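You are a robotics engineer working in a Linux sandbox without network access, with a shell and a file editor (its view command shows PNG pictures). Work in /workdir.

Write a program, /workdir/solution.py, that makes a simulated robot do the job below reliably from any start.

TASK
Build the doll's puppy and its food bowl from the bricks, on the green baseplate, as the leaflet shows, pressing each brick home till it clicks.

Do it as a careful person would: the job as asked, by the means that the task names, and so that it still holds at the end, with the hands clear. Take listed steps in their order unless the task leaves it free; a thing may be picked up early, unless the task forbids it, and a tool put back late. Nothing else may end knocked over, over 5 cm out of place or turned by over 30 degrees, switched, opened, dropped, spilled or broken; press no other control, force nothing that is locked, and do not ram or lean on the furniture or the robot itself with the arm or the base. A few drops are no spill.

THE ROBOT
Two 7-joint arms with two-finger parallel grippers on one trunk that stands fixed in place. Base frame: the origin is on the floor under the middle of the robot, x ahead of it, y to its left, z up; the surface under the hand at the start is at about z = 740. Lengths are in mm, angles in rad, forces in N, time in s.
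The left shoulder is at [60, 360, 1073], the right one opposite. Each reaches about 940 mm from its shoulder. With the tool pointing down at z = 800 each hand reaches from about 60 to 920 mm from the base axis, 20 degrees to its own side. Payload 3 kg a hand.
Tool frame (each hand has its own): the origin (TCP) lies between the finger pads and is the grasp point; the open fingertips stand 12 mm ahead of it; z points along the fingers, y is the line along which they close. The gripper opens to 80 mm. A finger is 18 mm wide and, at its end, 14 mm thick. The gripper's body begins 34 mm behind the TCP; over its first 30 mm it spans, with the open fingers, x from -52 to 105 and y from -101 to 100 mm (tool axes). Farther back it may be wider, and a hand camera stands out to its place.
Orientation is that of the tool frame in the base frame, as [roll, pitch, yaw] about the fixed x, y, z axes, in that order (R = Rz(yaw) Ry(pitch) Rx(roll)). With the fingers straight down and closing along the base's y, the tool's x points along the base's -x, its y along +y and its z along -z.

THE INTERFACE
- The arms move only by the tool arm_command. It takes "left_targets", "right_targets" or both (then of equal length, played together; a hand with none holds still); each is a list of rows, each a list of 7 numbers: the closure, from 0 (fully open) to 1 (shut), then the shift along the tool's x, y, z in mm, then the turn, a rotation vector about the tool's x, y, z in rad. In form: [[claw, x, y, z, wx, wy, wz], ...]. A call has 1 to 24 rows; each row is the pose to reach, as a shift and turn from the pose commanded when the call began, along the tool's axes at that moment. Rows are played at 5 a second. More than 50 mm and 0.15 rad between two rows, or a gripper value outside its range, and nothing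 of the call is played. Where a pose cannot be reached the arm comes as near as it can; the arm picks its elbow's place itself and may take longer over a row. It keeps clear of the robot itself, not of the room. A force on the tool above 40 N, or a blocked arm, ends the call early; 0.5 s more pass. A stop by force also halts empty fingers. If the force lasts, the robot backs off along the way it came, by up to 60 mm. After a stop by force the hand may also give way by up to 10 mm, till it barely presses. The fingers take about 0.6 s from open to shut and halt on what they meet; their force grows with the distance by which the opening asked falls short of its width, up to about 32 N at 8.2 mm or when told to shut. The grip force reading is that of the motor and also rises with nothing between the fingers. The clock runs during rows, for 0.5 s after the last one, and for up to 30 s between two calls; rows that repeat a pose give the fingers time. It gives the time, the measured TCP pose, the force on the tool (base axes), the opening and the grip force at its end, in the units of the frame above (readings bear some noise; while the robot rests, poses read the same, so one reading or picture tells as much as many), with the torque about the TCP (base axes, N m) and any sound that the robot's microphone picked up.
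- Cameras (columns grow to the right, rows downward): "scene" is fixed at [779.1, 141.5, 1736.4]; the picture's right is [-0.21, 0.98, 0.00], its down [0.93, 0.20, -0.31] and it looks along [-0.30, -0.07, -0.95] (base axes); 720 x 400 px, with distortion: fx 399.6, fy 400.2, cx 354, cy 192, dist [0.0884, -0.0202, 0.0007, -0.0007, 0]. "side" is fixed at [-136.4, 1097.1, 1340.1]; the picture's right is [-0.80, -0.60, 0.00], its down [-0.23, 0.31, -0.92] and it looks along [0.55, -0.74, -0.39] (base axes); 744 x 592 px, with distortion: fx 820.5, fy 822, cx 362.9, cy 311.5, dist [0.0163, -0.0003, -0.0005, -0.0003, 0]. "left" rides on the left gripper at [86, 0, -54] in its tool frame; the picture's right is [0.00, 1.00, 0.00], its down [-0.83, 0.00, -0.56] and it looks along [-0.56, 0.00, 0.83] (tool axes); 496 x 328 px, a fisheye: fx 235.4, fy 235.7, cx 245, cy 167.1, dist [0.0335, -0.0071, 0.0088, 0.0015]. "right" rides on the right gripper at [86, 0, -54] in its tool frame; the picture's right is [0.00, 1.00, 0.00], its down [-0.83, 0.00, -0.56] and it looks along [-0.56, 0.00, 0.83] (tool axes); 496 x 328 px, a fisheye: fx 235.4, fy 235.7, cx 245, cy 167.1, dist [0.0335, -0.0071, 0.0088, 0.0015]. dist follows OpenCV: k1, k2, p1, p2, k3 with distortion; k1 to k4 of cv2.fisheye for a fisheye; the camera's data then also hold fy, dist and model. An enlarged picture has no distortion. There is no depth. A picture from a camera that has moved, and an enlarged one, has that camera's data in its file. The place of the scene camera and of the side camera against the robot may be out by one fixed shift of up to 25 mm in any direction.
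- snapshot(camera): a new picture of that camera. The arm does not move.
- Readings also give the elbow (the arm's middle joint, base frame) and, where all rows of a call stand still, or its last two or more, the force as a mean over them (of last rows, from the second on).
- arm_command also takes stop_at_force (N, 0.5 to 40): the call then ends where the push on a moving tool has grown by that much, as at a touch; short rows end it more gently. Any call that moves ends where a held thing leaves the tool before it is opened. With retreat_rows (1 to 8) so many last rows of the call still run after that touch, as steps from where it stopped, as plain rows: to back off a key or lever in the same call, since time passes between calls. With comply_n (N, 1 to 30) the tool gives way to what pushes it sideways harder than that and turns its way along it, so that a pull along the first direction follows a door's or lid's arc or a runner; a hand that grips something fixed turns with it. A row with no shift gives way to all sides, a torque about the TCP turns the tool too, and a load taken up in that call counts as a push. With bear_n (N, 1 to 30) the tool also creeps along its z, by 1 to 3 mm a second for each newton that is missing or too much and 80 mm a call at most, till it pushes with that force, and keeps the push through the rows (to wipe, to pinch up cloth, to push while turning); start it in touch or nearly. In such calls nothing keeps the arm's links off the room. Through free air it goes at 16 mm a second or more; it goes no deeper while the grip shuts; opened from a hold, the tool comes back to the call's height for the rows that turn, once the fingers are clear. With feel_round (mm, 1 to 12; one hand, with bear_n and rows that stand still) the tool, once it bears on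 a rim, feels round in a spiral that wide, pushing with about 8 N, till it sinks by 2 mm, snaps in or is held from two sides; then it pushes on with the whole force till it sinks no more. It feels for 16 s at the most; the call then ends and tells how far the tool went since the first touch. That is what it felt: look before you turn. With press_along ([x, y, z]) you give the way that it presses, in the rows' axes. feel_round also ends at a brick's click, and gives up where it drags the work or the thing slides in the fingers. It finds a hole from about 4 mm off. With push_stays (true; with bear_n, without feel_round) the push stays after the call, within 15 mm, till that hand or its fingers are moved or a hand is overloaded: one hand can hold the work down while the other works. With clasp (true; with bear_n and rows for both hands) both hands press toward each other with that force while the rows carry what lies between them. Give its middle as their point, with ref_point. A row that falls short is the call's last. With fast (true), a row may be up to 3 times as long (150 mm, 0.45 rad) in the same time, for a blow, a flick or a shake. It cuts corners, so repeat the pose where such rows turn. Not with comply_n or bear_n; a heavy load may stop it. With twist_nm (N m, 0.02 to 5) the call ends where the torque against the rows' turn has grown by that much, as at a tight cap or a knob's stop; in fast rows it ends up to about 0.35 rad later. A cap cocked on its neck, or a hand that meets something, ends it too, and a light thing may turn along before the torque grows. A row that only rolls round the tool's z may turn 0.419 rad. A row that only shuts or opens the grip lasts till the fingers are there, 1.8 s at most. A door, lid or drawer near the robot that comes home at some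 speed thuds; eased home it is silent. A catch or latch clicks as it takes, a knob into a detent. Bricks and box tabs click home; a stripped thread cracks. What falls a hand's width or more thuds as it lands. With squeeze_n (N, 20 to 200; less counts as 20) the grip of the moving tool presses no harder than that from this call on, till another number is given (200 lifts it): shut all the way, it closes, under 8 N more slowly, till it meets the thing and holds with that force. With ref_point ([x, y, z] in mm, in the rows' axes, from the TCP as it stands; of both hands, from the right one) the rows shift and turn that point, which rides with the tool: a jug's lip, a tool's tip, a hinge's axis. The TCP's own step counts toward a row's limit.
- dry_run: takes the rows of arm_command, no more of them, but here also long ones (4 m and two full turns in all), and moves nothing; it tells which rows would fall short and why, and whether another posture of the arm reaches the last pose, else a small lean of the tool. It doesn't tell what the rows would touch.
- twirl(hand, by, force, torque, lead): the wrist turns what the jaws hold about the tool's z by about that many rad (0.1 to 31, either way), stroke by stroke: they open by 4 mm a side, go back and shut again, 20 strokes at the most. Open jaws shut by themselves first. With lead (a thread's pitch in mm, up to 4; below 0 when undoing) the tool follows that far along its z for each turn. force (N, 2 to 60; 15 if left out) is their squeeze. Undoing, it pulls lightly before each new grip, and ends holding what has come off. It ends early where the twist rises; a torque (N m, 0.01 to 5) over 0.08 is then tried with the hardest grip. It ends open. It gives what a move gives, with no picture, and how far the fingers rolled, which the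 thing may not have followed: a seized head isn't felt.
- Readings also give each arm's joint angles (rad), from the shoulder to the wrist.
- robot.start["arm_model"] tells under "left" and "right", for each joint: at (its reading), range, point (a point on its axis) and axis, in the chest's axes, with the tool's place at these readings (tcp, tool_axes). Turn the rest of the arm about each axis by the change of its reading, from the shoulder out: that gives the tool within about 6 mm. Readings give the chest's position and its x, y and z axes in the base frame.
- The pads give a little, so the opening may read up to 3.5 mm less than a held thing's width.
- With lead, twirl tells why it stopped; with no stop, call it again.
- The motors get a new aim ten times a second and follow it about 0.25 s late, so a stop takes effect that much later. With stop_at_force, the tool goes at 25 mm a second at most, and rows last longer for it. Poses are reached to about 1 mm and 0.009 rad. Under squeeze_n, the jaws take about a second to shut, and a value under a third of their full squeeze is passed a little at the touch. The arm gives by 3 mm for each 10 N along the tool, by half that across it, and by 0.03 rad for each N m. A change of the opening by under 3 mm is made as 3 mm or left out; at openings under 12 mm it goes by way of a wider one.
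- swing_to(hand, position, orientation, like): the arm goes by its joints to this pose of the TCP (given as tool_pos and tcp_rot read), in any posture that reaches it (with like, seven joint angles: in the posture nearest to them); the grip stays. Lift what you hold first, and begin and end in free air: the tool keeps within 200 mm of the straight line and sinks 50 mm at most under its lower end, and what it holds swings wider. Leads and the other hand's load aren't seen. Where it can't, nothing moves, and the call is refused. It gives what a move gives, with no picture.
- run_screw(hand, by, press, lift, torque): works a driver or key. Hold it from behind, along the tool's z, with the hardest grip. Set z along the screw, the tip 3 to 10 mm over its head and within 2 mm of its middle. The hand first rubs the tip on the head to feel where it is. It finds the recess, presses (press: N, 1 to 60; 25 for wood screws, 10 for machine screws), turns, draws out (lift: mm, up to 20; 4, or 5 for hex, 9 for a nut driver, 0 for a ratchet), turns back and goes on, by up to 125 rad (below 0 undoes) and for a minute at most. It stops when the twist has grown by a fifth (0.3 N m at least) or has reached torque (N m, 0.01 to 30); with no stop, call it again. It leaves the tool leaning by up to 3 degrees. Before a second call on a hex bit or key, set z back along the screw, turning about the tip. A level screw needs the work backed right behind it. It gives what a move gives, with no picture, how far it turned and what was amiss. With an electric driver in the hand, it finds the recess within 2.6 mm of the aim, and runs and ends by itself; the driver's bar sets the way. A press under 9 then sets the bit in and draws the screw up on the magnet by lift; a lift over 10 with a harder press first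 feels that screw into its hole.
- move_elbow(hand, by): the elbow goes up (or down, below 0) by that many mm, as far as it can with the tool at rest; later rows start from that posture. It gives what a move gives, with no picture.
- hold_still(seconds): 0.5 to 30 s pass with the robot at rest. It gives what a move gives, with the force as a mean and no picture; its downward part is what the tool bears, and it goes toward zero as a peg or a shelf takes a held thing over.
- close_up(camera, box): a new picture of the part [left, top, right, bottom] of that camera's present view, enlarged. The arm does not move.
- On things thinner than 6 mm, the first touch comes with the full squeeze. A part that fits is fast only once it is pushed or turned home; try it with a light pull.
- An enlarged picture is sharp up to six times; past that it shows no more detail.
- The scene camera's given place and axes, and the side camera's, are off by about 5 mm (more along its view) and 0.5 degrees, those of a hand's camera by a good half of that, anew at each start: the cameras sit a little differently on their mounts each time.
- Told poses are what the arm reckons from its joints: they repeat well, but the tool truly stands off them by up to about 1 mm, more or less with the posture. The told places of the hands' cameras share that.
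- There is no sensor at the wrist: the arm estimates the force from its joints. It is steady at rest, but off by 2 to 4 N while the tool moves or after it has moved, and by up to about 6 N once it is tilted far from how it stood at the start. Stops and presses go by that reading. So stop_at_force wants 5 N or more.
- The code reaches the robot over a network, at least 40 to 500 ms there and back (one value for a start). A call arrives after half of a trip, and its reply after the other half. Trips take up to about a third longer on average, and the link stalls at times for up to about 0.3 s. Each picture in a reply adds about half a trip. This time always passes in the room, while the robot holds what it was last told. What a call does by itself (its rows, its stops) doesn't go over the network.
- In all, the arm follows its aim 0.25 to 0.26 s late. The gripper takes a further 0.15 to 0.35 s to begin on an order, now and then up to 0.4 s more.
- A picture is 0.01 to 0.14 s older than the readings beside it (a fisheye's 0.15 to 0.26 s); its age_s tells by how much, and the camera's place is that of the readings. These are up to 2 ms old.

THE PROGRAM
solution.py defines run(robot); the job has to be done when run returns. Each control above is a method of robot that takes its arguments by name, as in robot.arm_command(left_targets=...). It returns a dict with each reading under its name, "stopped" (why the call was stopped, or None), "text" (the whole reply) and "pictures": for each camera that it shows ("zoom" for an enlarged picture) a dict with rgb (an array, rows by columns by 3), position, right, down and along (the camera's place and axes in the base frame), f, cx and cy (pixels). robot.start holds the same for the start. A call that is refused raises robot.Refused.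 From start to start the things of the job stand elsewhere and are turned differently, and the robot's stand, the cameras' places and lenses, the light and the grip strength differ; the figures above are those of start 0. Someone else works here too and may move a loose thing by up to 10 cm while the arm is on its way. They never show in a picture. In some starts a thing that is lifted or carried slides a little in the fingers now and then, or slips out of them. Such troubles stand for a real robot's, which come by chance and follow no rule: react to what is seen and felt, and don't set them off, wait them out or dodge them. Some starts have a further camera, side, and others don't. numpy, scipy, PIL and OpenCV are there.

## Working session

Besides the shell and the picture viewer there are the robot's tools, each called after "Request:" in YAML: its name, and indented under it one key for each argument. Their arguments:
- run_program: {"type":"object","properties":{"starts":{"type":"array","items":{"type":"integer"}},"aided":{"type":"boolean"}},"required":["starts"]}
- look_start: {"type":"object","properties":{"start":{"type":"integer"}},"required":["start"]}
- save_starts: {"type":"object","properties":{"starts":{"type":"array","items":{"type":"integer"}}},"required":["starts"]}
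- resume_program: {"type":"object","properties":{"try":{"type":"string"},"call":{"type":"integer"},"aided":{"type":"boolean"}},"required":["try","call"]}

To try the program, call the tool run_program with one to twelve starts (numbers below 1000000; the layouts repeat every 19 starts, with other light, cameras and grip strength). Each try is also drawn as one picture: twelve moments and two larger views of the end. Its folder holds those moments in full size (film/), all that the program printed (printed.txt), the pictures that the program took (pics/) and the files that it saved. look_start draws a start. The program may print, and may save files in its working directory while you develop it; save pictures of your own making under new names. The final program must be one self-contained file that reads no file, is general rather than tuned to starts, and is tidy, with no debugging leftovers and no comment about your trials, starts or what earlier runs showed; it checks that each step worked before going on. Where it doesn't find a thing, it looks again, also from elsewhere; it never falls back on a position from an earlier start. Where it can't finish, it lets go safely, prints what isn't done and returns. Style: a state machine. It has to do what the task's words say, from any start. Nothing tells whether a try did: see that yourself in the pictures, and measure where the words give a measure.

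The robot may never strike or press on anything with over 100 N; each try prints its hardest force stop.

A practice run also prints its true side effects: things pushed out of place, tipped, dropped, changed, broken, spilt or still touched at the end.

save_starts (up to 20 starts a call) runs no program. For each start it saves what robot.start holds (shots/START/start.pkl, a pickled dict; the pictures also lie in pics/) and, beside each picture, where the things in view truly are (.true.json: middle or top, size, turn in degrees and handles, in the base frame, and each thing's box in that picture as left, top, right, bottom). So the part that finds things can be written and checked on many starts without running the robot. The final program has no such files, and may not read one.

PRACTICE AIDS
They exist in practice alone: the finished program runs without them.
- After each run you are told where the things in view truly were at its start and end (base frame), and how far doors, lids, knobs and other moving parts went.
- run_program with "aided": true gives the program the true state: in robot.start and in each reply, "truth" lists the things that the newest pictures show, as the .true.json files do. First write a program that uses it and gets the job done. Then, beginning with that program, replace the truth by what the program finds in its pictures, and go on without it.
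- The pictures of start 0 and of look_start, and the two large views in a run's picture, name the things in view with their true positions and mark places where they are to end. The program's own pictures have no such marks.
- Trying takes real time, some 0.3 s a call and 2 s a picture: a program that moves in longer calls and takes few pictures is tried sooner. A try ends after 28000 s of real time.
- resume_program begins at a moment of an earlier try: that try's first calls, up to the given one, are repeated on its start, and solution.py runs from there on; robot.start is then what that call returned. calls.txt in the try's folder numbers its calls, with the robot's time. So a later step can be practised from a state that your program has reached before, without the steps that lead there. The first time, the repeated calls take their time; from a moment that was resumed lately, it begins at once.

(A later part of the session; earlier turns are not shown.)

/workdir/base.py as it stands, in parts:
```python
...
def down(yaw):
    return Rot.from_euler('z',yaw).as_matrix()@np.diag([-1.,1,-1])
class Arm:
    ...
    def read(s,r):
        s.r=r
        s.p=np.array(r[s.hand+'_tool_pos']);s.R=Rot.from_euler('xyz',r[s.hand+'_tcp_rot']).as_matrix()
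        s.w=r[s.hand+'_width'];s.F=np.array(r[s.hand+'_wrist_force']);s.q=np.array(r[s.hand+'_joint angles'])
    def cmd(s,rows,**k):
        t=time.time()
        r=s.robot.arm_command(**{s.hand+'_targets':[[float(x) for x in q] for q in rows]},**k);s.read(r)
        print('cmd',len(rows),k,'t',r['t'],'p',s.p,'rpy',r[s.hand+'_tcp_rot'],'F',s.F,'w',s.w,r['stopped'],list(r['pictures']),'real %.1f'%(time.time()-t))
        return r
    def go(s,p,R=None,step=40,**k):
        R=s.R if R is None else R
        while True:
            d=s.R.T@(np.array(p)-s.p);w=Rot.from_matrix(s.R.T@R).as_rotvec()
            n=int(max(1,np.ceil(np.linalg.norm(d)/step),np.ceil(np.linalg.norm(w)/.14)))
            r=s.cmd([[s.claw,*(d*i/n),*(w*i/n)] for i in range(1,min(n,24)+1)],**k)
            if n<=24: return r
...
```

```bash
cd /workdir; cut -c1-330 runs/003_start0/printed.txt | grep -v '^right_\|^chest' | head -90; python3 -c "
from PIL import Image
o=Image.new('RGB',(1488,1488))
for i in range(3):
  for j in range(3): o.paste(Image.open(f'runs/003_start0/leaf{i}{j}.png'),(496*i,496*j))
o.rotate(180).save('v/leaf.png')
o=Image.new('RGB',(1488,992))
for n,k in enumerate(['near','near2','near3','leaf']): o.paste(Image.open(f'runs/003_start0/{k}.png'),(496*(n%3),496*(n//3)))
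import os
if os.path.exists('runs/003_start0/full.png'): o.paste(Image.open('runs/003_start0/full.png'),(496,496))
o.save('v/l.png')
"
```

```text
cmd 5 {} t 1.7 p [ 599.5   99.4 1000.6] rpy [3.14, -0.002, 3.142] F [-0.5  2.1  0.5] w 79.9 None [] real 0.9
t: 1.7
left_tool_pos: [599.5, 99.4, 1000.6]
left_tcp_rot: [3.14, -0.002, 3.142]
left_wrist_force: [-0.5, 2.1, 0.5]
left_torque: [-0.32, 0.08, -0.11]
left_width: 79.9
left_grasp_force: 0.1
left_joint angles: [0.246, 0.23, 0.215, 1.962, -0.061, 0.958, 0.49]
left_elbow: [202.1, 305.9, 1362.1]
left joints allow a turn about the tool's z of: [4.189, -1.571]
cmd 1 {} t 2.7 p [600.7 100.2 999.9] rpy [3.141, 0.0, -3.14] F [-0.4  1.6  0.6] w 79.9 None [] real 0.5
cmd 1 {} t 3.6 p [599.4  99.7 999.9] rpy [3.141, 0.0, -3.14] F [0.2 1.6 0.7] w 79.9 None [] real 0.5
cmd 4 {} t 5.1 p [640.2   0.3 980.1] rpy [-3.137, 0.499, -3.14] F [-0.1  3.2  0. ] w 79.9 None [] real 0.9
t: 5.1
left_tool_pos: [640.2, 0.3, 980.1]
left_tcp_rot: [-3.137, 0.499, -3.14]
left_wrist_force: [-0.1, 3.2, 0.0]
left_torque: [-0.3, -0.12, -0.06]
left_width: 79.9
left_grasp_force: 0.0
left_joint angles: [0.506, 0.356, 0.065, 1.957, -0.637, 0.478, 1.082]
left_elbow: [221.0, 264.0, 1340.1]
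left joints allow a turn about the tool's z of: [4.887, -2.094]
zoom [100, 20, 400, 320] 288.0 236.7 241.4 (496, 496, 3) real 1.1 ['stopped', 'text', '1.22 times; it has an f, cx and cy of its own', 'truth', 'pictures']
zoom [120, 50, 220, 150] 940.1 596.1 560.9 (496, 496, 3) real 0.7 ['stopped', 'text', '3.99 times; it has an f, cx and cy of its own', 'truth', 'pictures']
zoom [120, 130, 220, 230] 1014.5 604.0 184.0 (496, 496, 3) real 0.7 ['stopped', 'text', '4.31 times; it has an f, cx and cy of its own', 'truth', 'pictures']
zoom [120, 210, 220, 310] 863.6 581.3 -159.7 (496, 496, 3) real 0.7 ['stopped', 'text', '3.67 times; it has an f, cx and cy of its own', 'truth', 'pictures']
zoom [200, 50, 300, 150] 1045.2 222.6 571.8 (496, 496, 3) real 0.6 ['stopped', 'text', '4.44 times; it has an f, cx and cy of its own', 'truth', 'pictures']
zoom [200, 130, 300, 230] 1125.8 222.1 182.4 (496, 496, 3) real 0.7 ['stopped', 'text', '4.78 times; it has an f, cx and cy of its own', 'truth', 'pictures']
zoom [200, 210, 300, 310] 967.3 223.4 -177.8 (496, 496, 3) real 0.6 ['stopped', 'text', '4.11 times; it has an f, cx and cy of its own', 'truth', 'pictures']
zoom [280, 50, 380, 150] 905.4 -135.7 554.4 (496, 496, 3) real 0.6 ['stopped', 'text', '3.85 times; it has an f, cx and cy of its own', 'truth', 'pictures']
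zoom [280, 130, 380, 230] 983.6 -147.4 185.1 (496, 496, 3) real 0.7 ['stopped', 'text', '4.18 times; it has an f, cx and cy of its own', 'truth', 'pictures']
zoom [280, 210, 380, 310] 843.3 -124.4 -156.4 (496, 496, 3) real 0.7 ['stopped', 'text', '3.58 times; it has an f, cx and cy of its own', 'truth', 'pictures']
cmd 6 {} t 11.5 p [575.3 157.1 829.8] rpy [3.14, 0.004, 3.136] F [-0.7  0.9  0. ] w 79.9 None [] real 1.1
zoom [145, 60, 345, 260] 514.5 247.8 267.3 (496, 496, 3) real 0.9 ['stopped', 'text', '2.19 times; it has an f, cx and cy of its own', 'truth', 'pictures']
zoom [145, 160, 345, 328] 466.7 247.8 56.0 (496, 496, 3) real 0.8 ['stopped', 'text', '1.98 times; it has an f, cx and cy of its own', 'truth', 'pictures']
cmd 1 {} t 14.1 p [575.6 157.8 829.7] rpy [3.138, 0.005, 3.136] F [-0.5  1.  -0.4] w 0.0 None [] real 0.8
t: 14.1
left_tool_pos: [575.6, 157.8, 829.7]
left_tcp_rot: [3.138, 0.005, 3.136]
left_wrist_force: [-0.5, 1.0, -0.4]
left_mean force: [-0.48, 0.99, -0.38]
left_torque: [-0.14, 0.05, 0.09]
left_width: 0.0
left_grasp_force: 24.9
left_joint angles: [0.134, 0.428, 0.229, 2.203, -0.199, 0.527, 0.51]
left_elbow: [260.0, 313.8, 1327.0]
left joints allow a turn about the tool's z of: [4.712, -2.443]
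zoom [145, 160, 345, 328] 466.7 247.8 56.0 (496, 496, 3) real 0.6 ['stopped', 'text', '1.98 times; it has an f, cx and cy of its own', 'truth', 'pictures']
{'stopped': None, 'text': 'left hand would fall short: row 1 (row 1: the arm is stretched; short by 240.0 mm and 0.0 rad; no clear posture reaches the last pose from here)', 'left hand would fall short': 'row 1 (row 1: the arm is stretched; short by 240.0 mm and 0.0 rad; no clear posture reaches the last pose from here)', 'truth
taken
t: 16.2
left_tool_pos: [575.6, 157.8, 829.7]
left_tcp_rot: [3.138, 0.005, 3.136]
left_wrist_force: [-0.4, 1.0, -0.4]
left_mean force: [-0.44, 1.0, -0.39]
left_torque: [-0.15, 0.06, 0.09]
left_width: 0.0
left_grasp_force: 25.1
left_joint angles: [0.134, 0.428, 0.229, 2.203, -0.199, 0.527, 0.51]
left_elbow: [260.0, 313.8, 1327.0]
```

View /workdir/v/leaf.png

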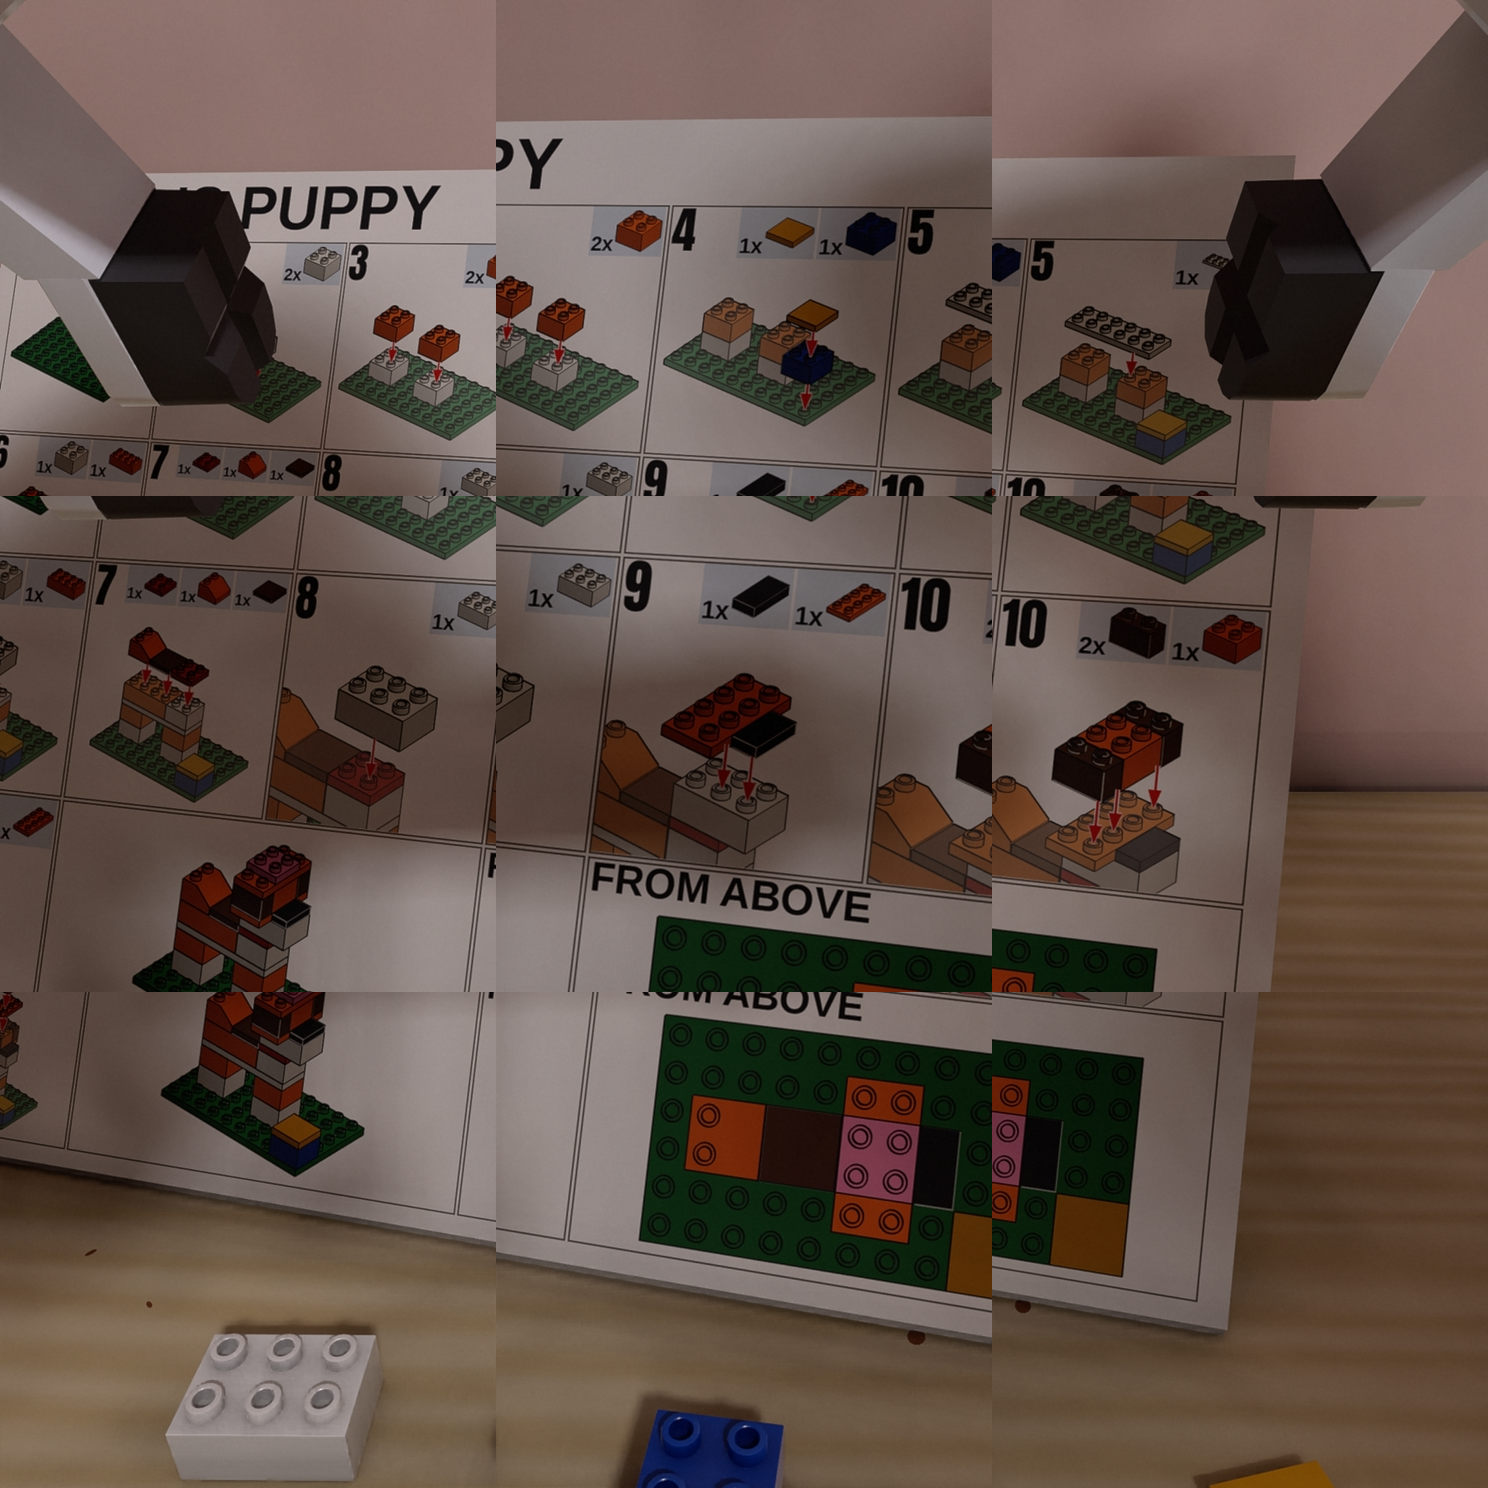

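View /workdir/v/l.png

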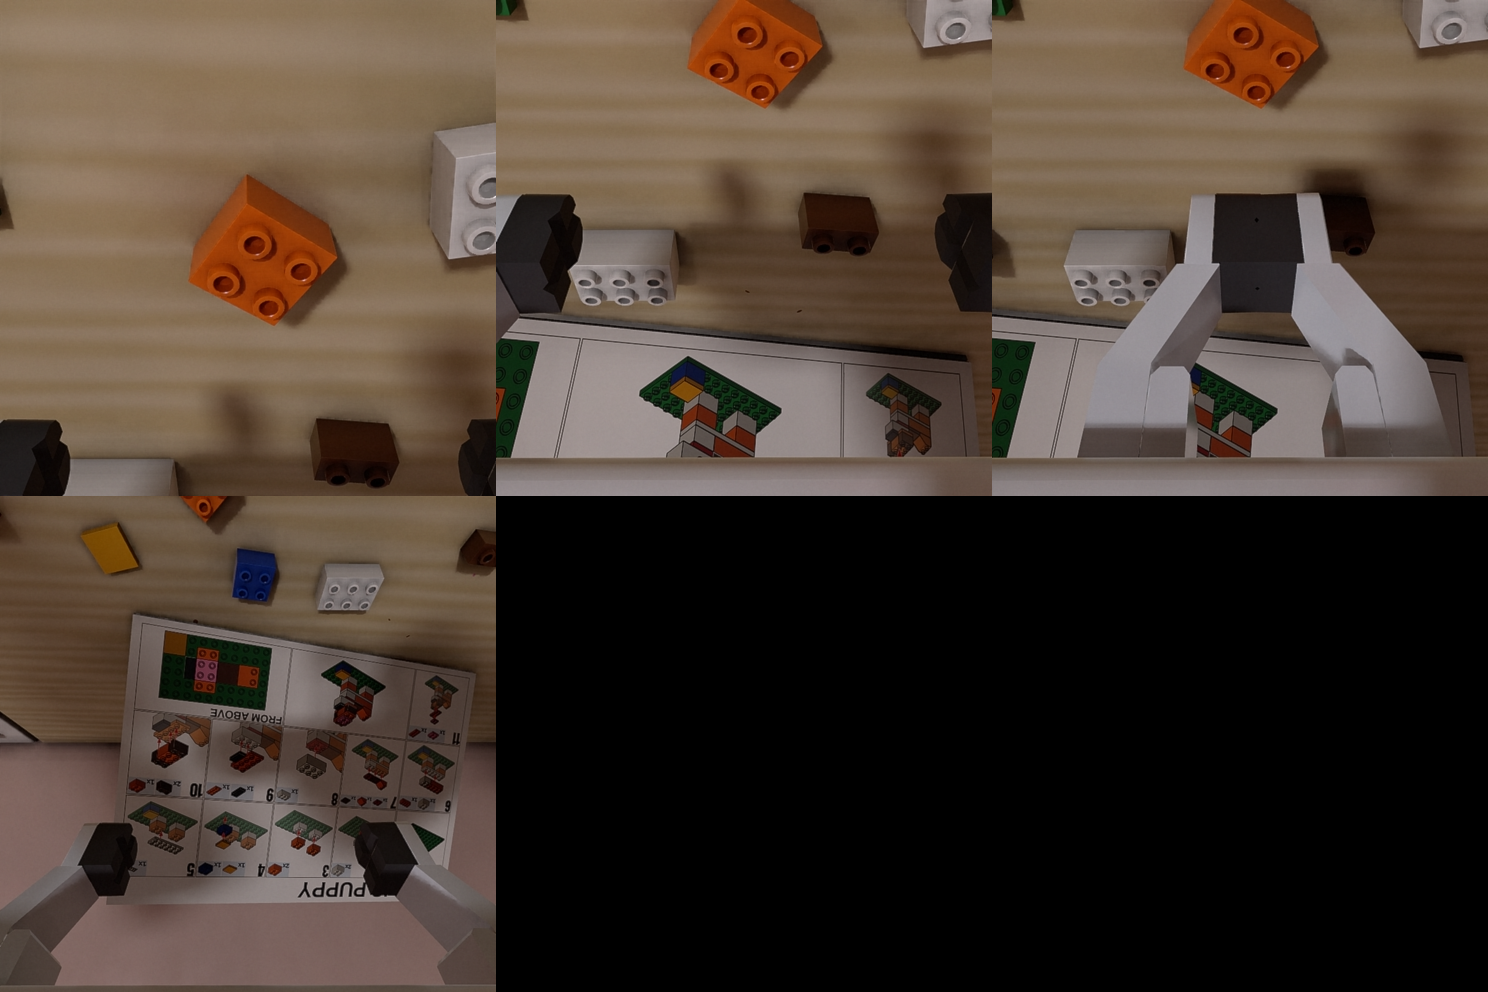

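```bash
cd /workdir; python3 -c "
import json,pickle,numpy as np
np.set_printoptions(precision=2,suppress=True,linewidth=200)
for s in range(19):
    th={}
    for c in ['scene','left','right','side']:
        try: j=json.load(open(f'shots/{s}/pics/000_{c}.true.json'))
        except: continue
        for t in j['things']: th[(t['name'],tuple(t['centre']))]=t
    d=pickle.load(open(f'shots/{s}/start.pkl','rb'))
    P=np.array([t['centre'] for t in th.values()])
    b=[t for t in th.values() if 'green' in t['name']][0]
    dl=np.hypot(P[:,0]-60,P[:,1]-360);dr=np.hypot(P[:,0]-60,P[:,1]+360)
    D=np.linalg.norm(P[:,None,:2]-P[None,:,:2],axis=2)+1e3*np.eye(len(P))
    print(s,len(P),b['centre'][:2],b['yaw'],b['foot_top_z'][0],'plate d %.0f %.0f'%(dl[0],dr[0]),'x',P[:,0].min(),P[:,0].max(),'y',P[:,1].min(),P[:,1].max(),'far',np.sort(np.minimum(dl,dr))[-3:].round(),'minD %.0f %.0f'%(D[1:,1:].min(),D[0].min()),max(t['tilt'] for t in th.values()))
    p=d['pictures']['left']
    print('    ',d['left_tool_pos'],d['left_tcp_rot'],d['right_tool_pos'],d['right_tcp_rot'],d['chest position'],d['arm_model']['left']['point'][0],p['f'],p['cx'],p['cy'],p['rgb'].shape,p['model'])
"
python3 -c "
from PIL import Image
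o=Image.new('RGB',(496*3,328*4))
for n,s in enumerate([1,2,3,8,9,13]):
  for k,c in enumerate(['left','right']):
    m=2*n+k
    o.paste(Image.open(f'/workdir/shots/{s}/pics/000_{c}.png'),(496*(m%3),328*(m//3)))
o.save('/workdir/v/l.png')
"
```

```text
0 16 [515.0, -1.0] -92.0 740.0 plate d 581 580 x 400.0 712.0 y -201.0 473.0 far [669. 700. 727.] minD 70 116 0
     [469.7, 206.7, 1084.5] [3.141, 0.0, -3.14] [579.4, -228.6, 1043.9] [-3.14, 0.0, -3.136] [-0.0, 0.0, 1072.9] [60.0, 360.0, 0.0] 235.4 245.0 167.1 (328, 496, 3) fisheye
1 16 [701.0, -99.0] -91.0 740.0 plate d 788 692 x 503.0 799.0 y -387.0 384.0 far [723. 757. 803.] minD 71 123 0
     [640.6, 105.3, 1081.3] [3.141, -0.002, 3.14] [472.8, -320.1, 1016.5] [3.14, 0.0, 3.138] [-0.0, -0.1, 1073.0] [60.0, 360.0, 0.0] 235.4 245.0 167.1 (328, 496, 3) fisheye
2 16 [711.0, 8.0] -90.0 740.0 plate d 740 748 x 536.0 861.0 y -354.0 398.0 far [801. 840. 850.] minD 83 120 0
     [604.7, 147.1, 1052.9] [-3.141, 0.0, 3.141] [508.6, -283.7, 1035.4] [3.142, 0.0, 3.142] [0.1, -0.0, 1072.9] [60.0, 360.0, 0.0] 235.4 245.0 167.1 (328, 496, 3) fisheye
3 16 [561.0, 52.0] -89.0 740.0 plate d 588 649 x 364.0 654.0 y -295.0 416.0 far [570. 588. 642.] minD 57 136 0
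     [576.9, 191.7, 1006.2] [3.141, 0.0, -3.141] [522.2, -238.0, 1029.0] [3.14, 0.0, 3.138] [-0.1, 0.1, 1072.9] [60.0, 360.0, 0.0] 235.4 245.0 167.1 (328, 496, 3) fisheye
4 16 [664.0, -47.0] -92.0 740.0 plate d 728 680 x 510.0 854.0 y -371.0 362.0 far [706. 769. 797.] minD 67 112 0
     [604.2, 112.2, 1020.9] [3.142, 0.0, -3.14] [448.7, -310.5, 1037.3] [-3.142, 0.0, -3.14] [-0.1, -0.1, 1072.9] [60.0, 360.0, 0.0] 235.4 245.0 167.1 (328, 496, 3) fisheye
5 16 [579.0, -84.0] -92.0 740.0 plate d 683 588 x 447.0 723.0 y -487.0 328.0 far [664. 681. 708.] minD 68 124 0
     [480.8, 64.2, 1015.9] [-3.141, 0.0, 3.142] [497.0, -404.5, 1054.0] [3.142, 0.0, -3.139] [-0.0, -0.1, 1073.0] [60.0, 360.0, 0.0] 235.4 245.0 167.1 (328, 496, 3) fisheye
6 16 [561.0, 52.0] -89.0 740.0 plate d 588 649 x 418.0 686.0 y -219.0 429.0 far [667. 668. 705.] minD 59 91 0
     [483.1, 189.2, 1043.3] [-3.141, 0.0, -3.142] [490.2, -208.2, 977.8] [3.141, 0.0, -3.14] [-0.1, 0.1, 1073.0] [60.0, 360.0, 0.0] 235.4 245.0 167.1 (328, 496, 3) fisheye
7 16 [667.0, 80.0] 91.0 740.0 plate d 668 750 x 423.0 842.0 y -224.0 415.0 far [663. 668. 783.] minD 60 120 0
     [585.7, 266.8, 1062.5] [-3.142, 0.0, -3.141] [608.7, -254.2, 1061.9] [-3.141, 0.0, -3.142] [-0.0, 0.0, 1072.9] [60.0, 360.0, 0.0] 235.4 245.0 167.1 (328, 496, 3) fisheye
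8 16 [703.0, 174.0] 174.0 740.0 plate d 669 836 x 496.0 853.0 y -330.0 449.0 far [681. 696. 809.] minD 58 102 0
     [518.6, 211.0, 992.5] [3.142, 0.0, 3.141] [647.8, -196.6, 1044.2] [-3.141, 0.0, -3.14] [-0.1, -0.0, 1072.9] [60.0, 360.0, 0.0] 235.4 245.0 167.1 (328, 496, 3) fisheye
9 16 [620.0, 115.0] 8.0 740.0 plate d 611 734 x 492.0 781.0 y -285.0 490.0 far [738. 766. 791.] minD 75 98 0
     [483.1, 186.0, 1080.1] [3.142, 0.0, -3.142] [618.5, -254.4, 1041.8] [3.142, 0.0, -3.141] [0.1, 0.1, 1073.0] [60.0, 360.0, 0.0] 235.4 245.0 167.1 (328, 496, 3) fisheye
10 16 [536.0, -84.0] 166.0 740.0 plate d 651 550 x 403.0 695.0 y -398.0 366.0 far [640. 655. 661.] minD 68 121 0
     [519.6, 86.1, 997.8] [3.142, 0.0, -3.14] [450.5, -389.5, 1064.5] [3.14, 0.0, -3.142] [-0.1, 0.0, 1073.0] [60.0, 360.0, 0.0] 235.4 245.0 167.1 (328, 496, 3) fisheye
11 16 [558.0, -118.0] -90.0 740.0 plate d 690 554 x 423.0 681.0 y -472.0 224.0 far [642. 646. 661.] minD 49 108 0
     [680.8, 47.3, 1033.1] [3.141, 0.0, -3.14] [373.5, -448.2, 1018.2] [3.14, 0.0, -3.141] [-0.0, -0.0, 1073.0] [60.0, 360.0, 0.0] 235.4 245.0 167.1 (328, 496, 3) fisheye
12 16 [532.0, 93.0] 83.0 740.0 plate d 542 654 x 410.0 711.0 y -265.0 467.0 far [637. 670. 735.] minD 65 116 0
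     [596.9, 315.1, 998.0] [3.141, 0.0, -3.142] [583.2, -185.4, 1016.8] [3.14, 0.002, 3.14] [0.0, 0.0, 1073.2] [60.0, 360.0, 0.0] 235.4 245.0 167.1 (328, 496, 3) fisheye
13 16 [635.0, 82.0] 46.0 740.0 plate d 639 725 x 390.0 635.0 y -304.0 458.0 far [557. 639. 652.] minD 71 132 0
     [571.1, 202.7, 1073.3] [3.142, 0.0, -3.141] [554.4, -285.8, 1050.6] [3.141, 0.0, -3.141] [0.1, 0.2, 1073.1] [60.0, 360.0, 0.0] 235.4 245.0 167.1 (328, 496, 3) fisheye
14 16 [546.0, 91.0] -93.0 740.0 plate d 555 663 x 388.0 699.0 y -278.0 492.0 far [596. 625. 639.] minD 55 104 0
     [582.4, 309.4, 1009.1] [3.141, 0.0, 3.14] [590.2, -273.7, 1042.8] [-3.142, 0.0, -3.14] [0.0, 0.0, 1073.1] [60.0, 360.0, 0.0] 235.4 245.0 167.1 (328, 496, 3) fisheye
15 16 [650.0, 68.0] 83.0 740.0 plate d 658 729 x 514.0 872.0 y -128.0 530.0 far [769. 798. 812.] minD 76 122 0
     [513.0, 247.3, 978.6] [3.142, -0.002, 3.141] [647.4, -138.1, 1016.7] [-3.142, 0.0, -3.142] [0.1, -0.0, 1073.0] [60.0, 360.0, 0.0] 235.4 245.0 167.1 (328, 496, 3) fisheye
16 16 [680.0, 70.0] 172.0 740.0 plate d 684 755 x 441.0 818.0 y -315.0 470.0 far [684. 756. 764.] minD 65 96 0
     [475.8, 221.7, 1081.5] [-3.141, -0.002, 3.141] [500.9, -245.3, 1080.5] [3.141, 0.0, -3.14] [-0.2, 0.1, 1072.8] [60.0, 360.0, 0.0] 235.4 245.0 167.1 (328, 496, 3) fisheye
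17 16 [528.0, -7.0] 7.0 740.0 plate d 595 586 x 391.0 721.0 y -297.0 433.0 far [630. 665. 687.] minD 63 102 0
     [525.2, 244.2, 1026.5] [-3.142, 0.0, -3.14] [571.0, -334.2, 1071.2] [3.141, 0.0, 3.14] [0.0, 0.1, 1073.1] [60.0, 360.0, 0.0] 235.4 245.0 167.1 (328, 496, 3) fisheye
18 16 [692.0, 90.0] -97.0 740.0 plate d 687 776 x 549.0 938.0 y -282.0 427.0 far [778. 834. 878.] minD 57 117 0
     [536.3, 212.2, 1056.0] [-3.141, 0.0, 3.14] [576.3, -243.6, 1022.0] [-3.141, 0.002, 3.142] [-0.1, 0.1, 1072.8] [60.0, 360.0, 0.0] 235.4 245.0 167.1 (328, 496, 3) fisheye
```

View /workdir/v/l.png

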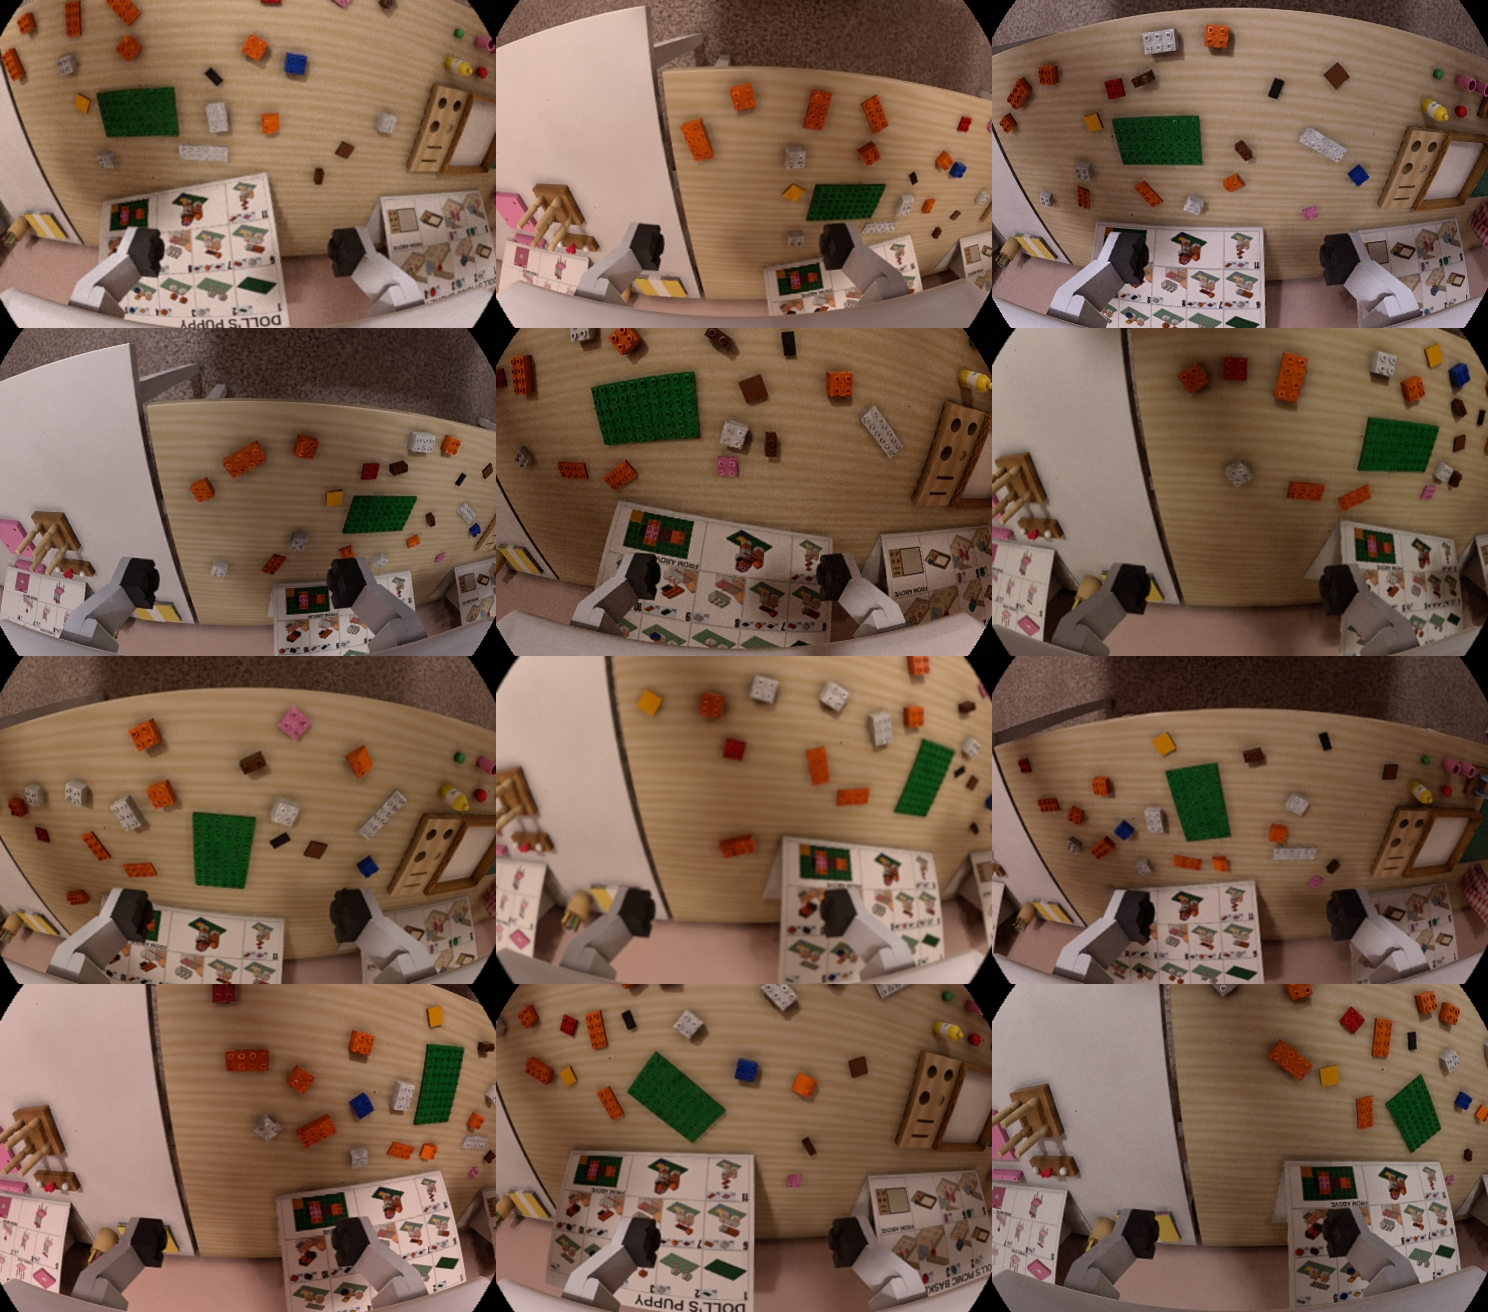

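```bash
cd /workdir; cat >> base.py <<'EOF'
REC=[]
def fish(cam,P):
    P=np.atleast_2d(P)-cam['position']
    x,y,z=P@cam['right'],P@cam['down'],P@cam['along']
    r=np.hypot(x,y)+1e-9;t=np.arctan2(r,z);k=cam['dist']
    td=t*(1+k[0]*t**2+k[1]*t**4+k[2]*t**6+k[3]*t**8)
    return np.stack([cam['cx']+cam['f']*td*x/r,cam['cy']+cam['fy']*td*y/r],1)
def camnow(a):
    st=a.robot.start;c=dict(st['pictures'][a.hand])
    p0=np.array(st[a.hand+'_tool_pos']);R0=Rot.from_euler('xyz',st[a.hand+'_tcp_rot']).as_matrix()
    M=a.R@R0.T
    c['position']=a.p+M@(c['position']-p0)
    for k in('right','down','along'):c[k]=M@c[k]
    return c
def shot(a,P,rad,tag):
    c=camnow(a);u=fish(c,P)[0];h=rad*c['f']/np.linalg.norm(np.array(P)-c['position'])
    box=[max(0,u[0]-h),max(0,u[1]-h),min(496,u[0]+h),min(328,u[1]+h)]
    r=a.robot.close_up(camera=a.hand,box=[float(b) for b in box]);p=r['pictures']['zoom']
    REC.append(dict(tag=tag,pic=p,p=a.p.copy(),R=a.R.copy(),w=a.w,hand=a.hand,truth=r.get('truth')))
    Image.fromarray(p['rgb']).save('%03d_%s.png'%(len(REC)-1,tag))
    return r
def dump(): pickle.dump(REC,open('rec.pkl','wb'))
def extra(r): 
    print('     |',' | '.join(l for l in r['text'].split('\n') if not l.startswith(('left_','right_','chest','t:')) and 'joints allow' not in l))
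EOF
cat > e2.py <<'EOF'
def run(robot):
    a=Arm(robot,'left')
    T={}
    for t in robot.start['truth']: T.setdefault(t['name'],[]).append(t)
    b=T['green base plate'][0];by=np.radians(b['yaw']);bc=np.array(b['centre'])
    U=np.array([np.cos(by),np.sin(by),0]);V=np.array([-np.sin(by),np.cos(by),0])
    # table touch
    a.claw=.5
    a.go([480,120,800],down(0))
    a.go([480,120,762],down(0))
    extra(a.go([480,120,745],down(0),stop_at_force=5))
    extra(robot.hold_still(seconds=.5));
    a.read(robot.hold_still(seconds=.5));print(a.p,a.F)
    a.go([480,120,830],down(0))
    def pick(t,yaw,h):
        c=np.array(t['centre']);a.claw=.35
        a.go([c[0],c[1],830],down(yaw))
        shot(a,c,35,'above')
        a.go([c[0],c[1],740+12+h],down(yaw))
        a.go([c[0],c[1],740+12+h],down(yaw))
        shot(a,c,35,'around')
        a.claw=1
        r=a.cmd([[1,0,0,0,0,0,0]]);extra(r);print('grasp',r['left_grasp_force'])
        shot(a,c,35,'shut')
        a.go([c[0],c[1],860],down(yaw))
        shot(a,a.p-[0,0,6],35,'held')
    def tru(r,p):
        for t in r['truth']:
            if np.linalg.norm(np.array(t['centre'])[:2]-p[:2])<25 or 'green' in t['name']: print('   T',t['name'],t['centre'],t['yaw'],t['tilt'])
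    def place(u,v,z,h,yaw,off,mode):
        p=bc+u*U+v*V+off;p[2]=740+z+12+h
        a.go(p+[0,0,60],down(yaw))
        a.go(p+[0,0,10],down(yaw));a.go(p+[0,0,10],down(yaw))
        tru(shot(a,p-[0,0,15],40,'hover'),p)
        print('seat at',p)
        if mode==0:
            extra(a.go(p-[0,0,2],down(yaw),stop_at_force=5))
            tru(shot(a,p-[0,0,15],40,'touch'),p)
            for f in (10,15,20,28):
                r=a.cmd([[1,0,0,0,0,0,0]]*5,bear_n=f);extra(r)
                if 'click' in r['text']:break
        elif mode==1:
            extra(a.go(p+[0,0,5],down(yaw)))
            r=a.cmd([[1,0,0,0,0,0,0]]*10,bear_n=25,feel_round=3);extra(r)
        else:
            for k in range(8):
                r=a.cmd([[1,0,0,4 if k==0 else 1.5,0,0,0]]);extra(r)
        tru(shot(a,p-[0,0,15],40,'pressed'),p)
        a.claw=.45
        extra(a.cmd([[.45,0,0,0,0,0,0]]))
        a.go(p+[0,0,70],down(yaw))
        tru(shot(a,p-[0,0,15],50,'done'),p)
    w=T['white two-by-two brick']
    pick(w[1],np.radians(w[1]['yaw']+90),6.5)
    place(-48,0,6.4,6.5,by,np.zeros(3),0)
    o=T['orange two-by-two brick']
    pick(o[0],np.radians(o[0]['yaw']-180),6.5)
    place(-48,0,25.6,6.5,by,np.zeros(3),2)
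    pick(w[2],np.radians(w[2]['yaw']+90),6.5)
    place(16,0,6.4,6.5,by,np.array([2.5,0,0]),1)
    pick(o[1],np.radians(o[1]['yaw']-90),6.5)
    place(16,0,25.6,6.5,by,np.array([0,1.5,0]),0)
    dump()
EOF
cat base.py e2.py > solution.py
```

```text
(no output)
```

Request:
run_program:
  starts: [0]
  aided: true

```text
start 0: the program ran to its end; ended at 117 s after 94 calls; force stops 1, the hardest at 40 N; side effects: none; picture: runs/004_start0/film.png
truly, at the start (base frame, mm): green base plate middle [515.0, -1.0, 745.0], turned -92.0 degrees; white two-by-two brick middle [478.0, -201.0, 752.0], turned -103.0 degrees; white two-by-two brick middle [554.0, 225.0, 752.0], turned -82.0 degrees; orange two-by-two brick middle [575.0, 158.0, 752.0], turned 146.0 degrees; orange two-by-two brick middle [628.0, -25.0, 752.0], turned 45.0 degrees; blue two-by-two brick middle [697.0, 10.0, 752.0], turned 172.0 degrees; yellow two-by-two building tile middle [678.0, -105.0, 743.0], turned 102.0 degrees; white two-by-six building plate middle [660.0, 362.0, 745.0], turned -41.0 degrees; orange two-by-four brick middle [568.0, -157.0, 752.0], turned 1.0 degrees; white two-by-two brick middle [426.0, -96.0, 752.0], turned -166.0 degrees; brown two-by-two building tile middle [531.0, 363.0, 743.0], turned 177.0 degrees; orange two-by-two sloped brick middle [515.0, 283.0, 752.0], turned -138.0 degrees; red two-by-two building plate middle [400.0, 18.0, 745.0], turned -73.0 degrees; white two-by-three brick middle [708.0, 95.0, 752.0], turned -91.0 degrees; orange two-by-four building plate middle [453.0, 204.0, 745.0], turned -159.0 degrees; black one-by-two building tile middle [712.0, 473.0, 743.0], turned 57.0 degrees
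truly, at the end (base frame, mm): green base plate middle [515.0, -3.0, 745.0], turned -93.0 degrees; white two-by-two brick middle [478.0, -201.0, 752.0], turned -103.0 degrees; white two-by-two brick middle [517.0, 44.0, 758.0], turned 177.0 degrees; orange two-by-two brick middle [517.0, 45.0, 778.0], turned 87.0 degrees; orange two-by-two brick middle [515.0, -16.0, 786.0], turned -2.0 degrees; blue two-by-two brick middle [697.0, 10.0, 752.0], turned 172.0 degrees; yellow two-by-two building tile middle [678.0, -105.0, 743.0], turned 102.0 degrees; white two-by-six building plate middle [660.0, 362.0, 745.0], turned -41.0 degrees; orange two-by-four brick middle [568.0, -157.0, 752.0], turned 1.0 degrees; white two-by-two brick middle [518.0, -21.0, 762.0], turned 179.0 degrees; brown two-by-two building tile middle [531.0, 363.0, 743.0], turned 177.0 degrees; orange two-by-two sloped brick middle [515.0, 283.0, 752.0], turned -138.0 degrees; red two-by-two building plate middle [400.0, 18.0, 745.0], turned -73.0 degrees; white two-by-three brick middle [708.0, 95.0, 752.0], turned -91.0 degrees; orange two-by-four building plate middle [453.0, 204.0, 745.0], turned -159.0 degrees; black one-by-two building tile middle [712.0, 473.0, 743.0], turned 57.0 degrees
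-23.9 860. ] rpy [-3.138, 0.002, 2.358] F [ 0.7  2.  -0.6] w 31.0 None [] real 1.9
cmd 6 {} t 102.2 p [514.3 -15.7 844.7] rpy [-3.14, 0.0, 1.538] F [1.3 0.2 0.2] w 31.0 None [] real 2.5
cmd 2 {} t 103.3 p [514.4 -16.2 794.3] rpy [3.14, -0.002, 1.538] F [-0.9  1.   1.2] w 31.0 None [] real 1.3
cmd 1 {} t 104.2 p [514.4 -16.  793.8] rpy [3.14, -0.003, 1.538] F [-1.5  0.7  1.3] w 31.0 None [] real 0.9
   T green base plate [514.0, -2.0, 745.0] -93.0 0
   T orange two-by-two brick [514.0, -16.0, 788.0] -1.0 0
   T white two-by-two brick [517.0, -20.0, 762.0] 178.0 1
seat at [514.44 -15.49 784.1 ]
cmd 1 {'stop_at_force': 5} t 105.9 p [514.3 -15.  791.6] rpy [3.14, -0.002, 1.538] F [-1.6  1.5  3.4] w 31.0 stopped in row 1 (left hand): the force on the tool changed by as much as was asked; the commanded pose now lies on the row's line, as far along as the tool got [] real 1.9
     | stops so far: 1, the hardest at 40 N | stopped in row 1 (left hand): the force on the tool changed by as much as was asked; the commanded pose now lies on the row's line, as far along as the tool got
   T green base plate [514.0, -3.0, 745.0] -93.0 0
   T orange two-by-two brick [514.0, -15.0, 786.0] -1.0 0
   T white two-by-two brick [517.0, -20.0, 762.0] 179.0 1
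cmd 5 {'bear_n': 10} t 108.0 p [514.7 -15.4 791.6] rpy [3.14, 0.0, 1.536] F [-2.9  2.9  9.9] w 31.0 None [] real 2.7
     | stops so far: 1, the hardest at 40 N
cmd 5 {'bear_n': 15} t 109.8 p [515.1 -15.5 791.3] rpy [3.136, 0.002, 1.538] F [-1.7  3.1 13.2] w 31.0 None [] real 2.3
     | stops so far: 1, the hardest at 40 N
cmd 5 {'bear_n': 20} t 111.5 p [515.2 -15.7 791.3] rpy [3.136, 0.002, 1.536] F [-3.1  3.9 18.3] w 31.0 None [] real 2.3
     | stops so far: 1, the hardest at 40 N
cmd 5 {'bear_n': 28} t 113.2 p [515.5 -16.  791.3] rpy [3.136, 0.0, 1.536] F [-6.5  7.2 28.7] w 31.0 None [] real 3.3
     | stops so far: 1, the hardest at 40 N
   T green base plate [515.0, -3.0, 745.0] -93.0 0
   T orange two-by-two brick [515.0, -16.0, 786.0] -1.0 0
   T white two-by-two brick [518.0, -21.0, 762.0] 179.0 0
cmd 1 {} t 115.6 p [515.5 -16.  791.2] rpy [3.136, 0.0, 1.536] F [-2.2  2.   2.5] w 43.9 None [] real 2.6
     | stops so far: 1, the hardest at 40 N
cmd 2 {} t 116.7 p [513.6 -13.9 842.1] rpy [-3.138, 0.003, 1.537] F [-0.1  3.9 -1.1] w 43.9 None [] real 0.7
   T green base plate [515.0, -3.0, 745.0] -93.0 0
   T orange two-by-two brick [515.0, -16.0, 786.0] -2.0 0
   T white two-by-two brick [518.0, -21.0, 762.0] 179.0 0
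```

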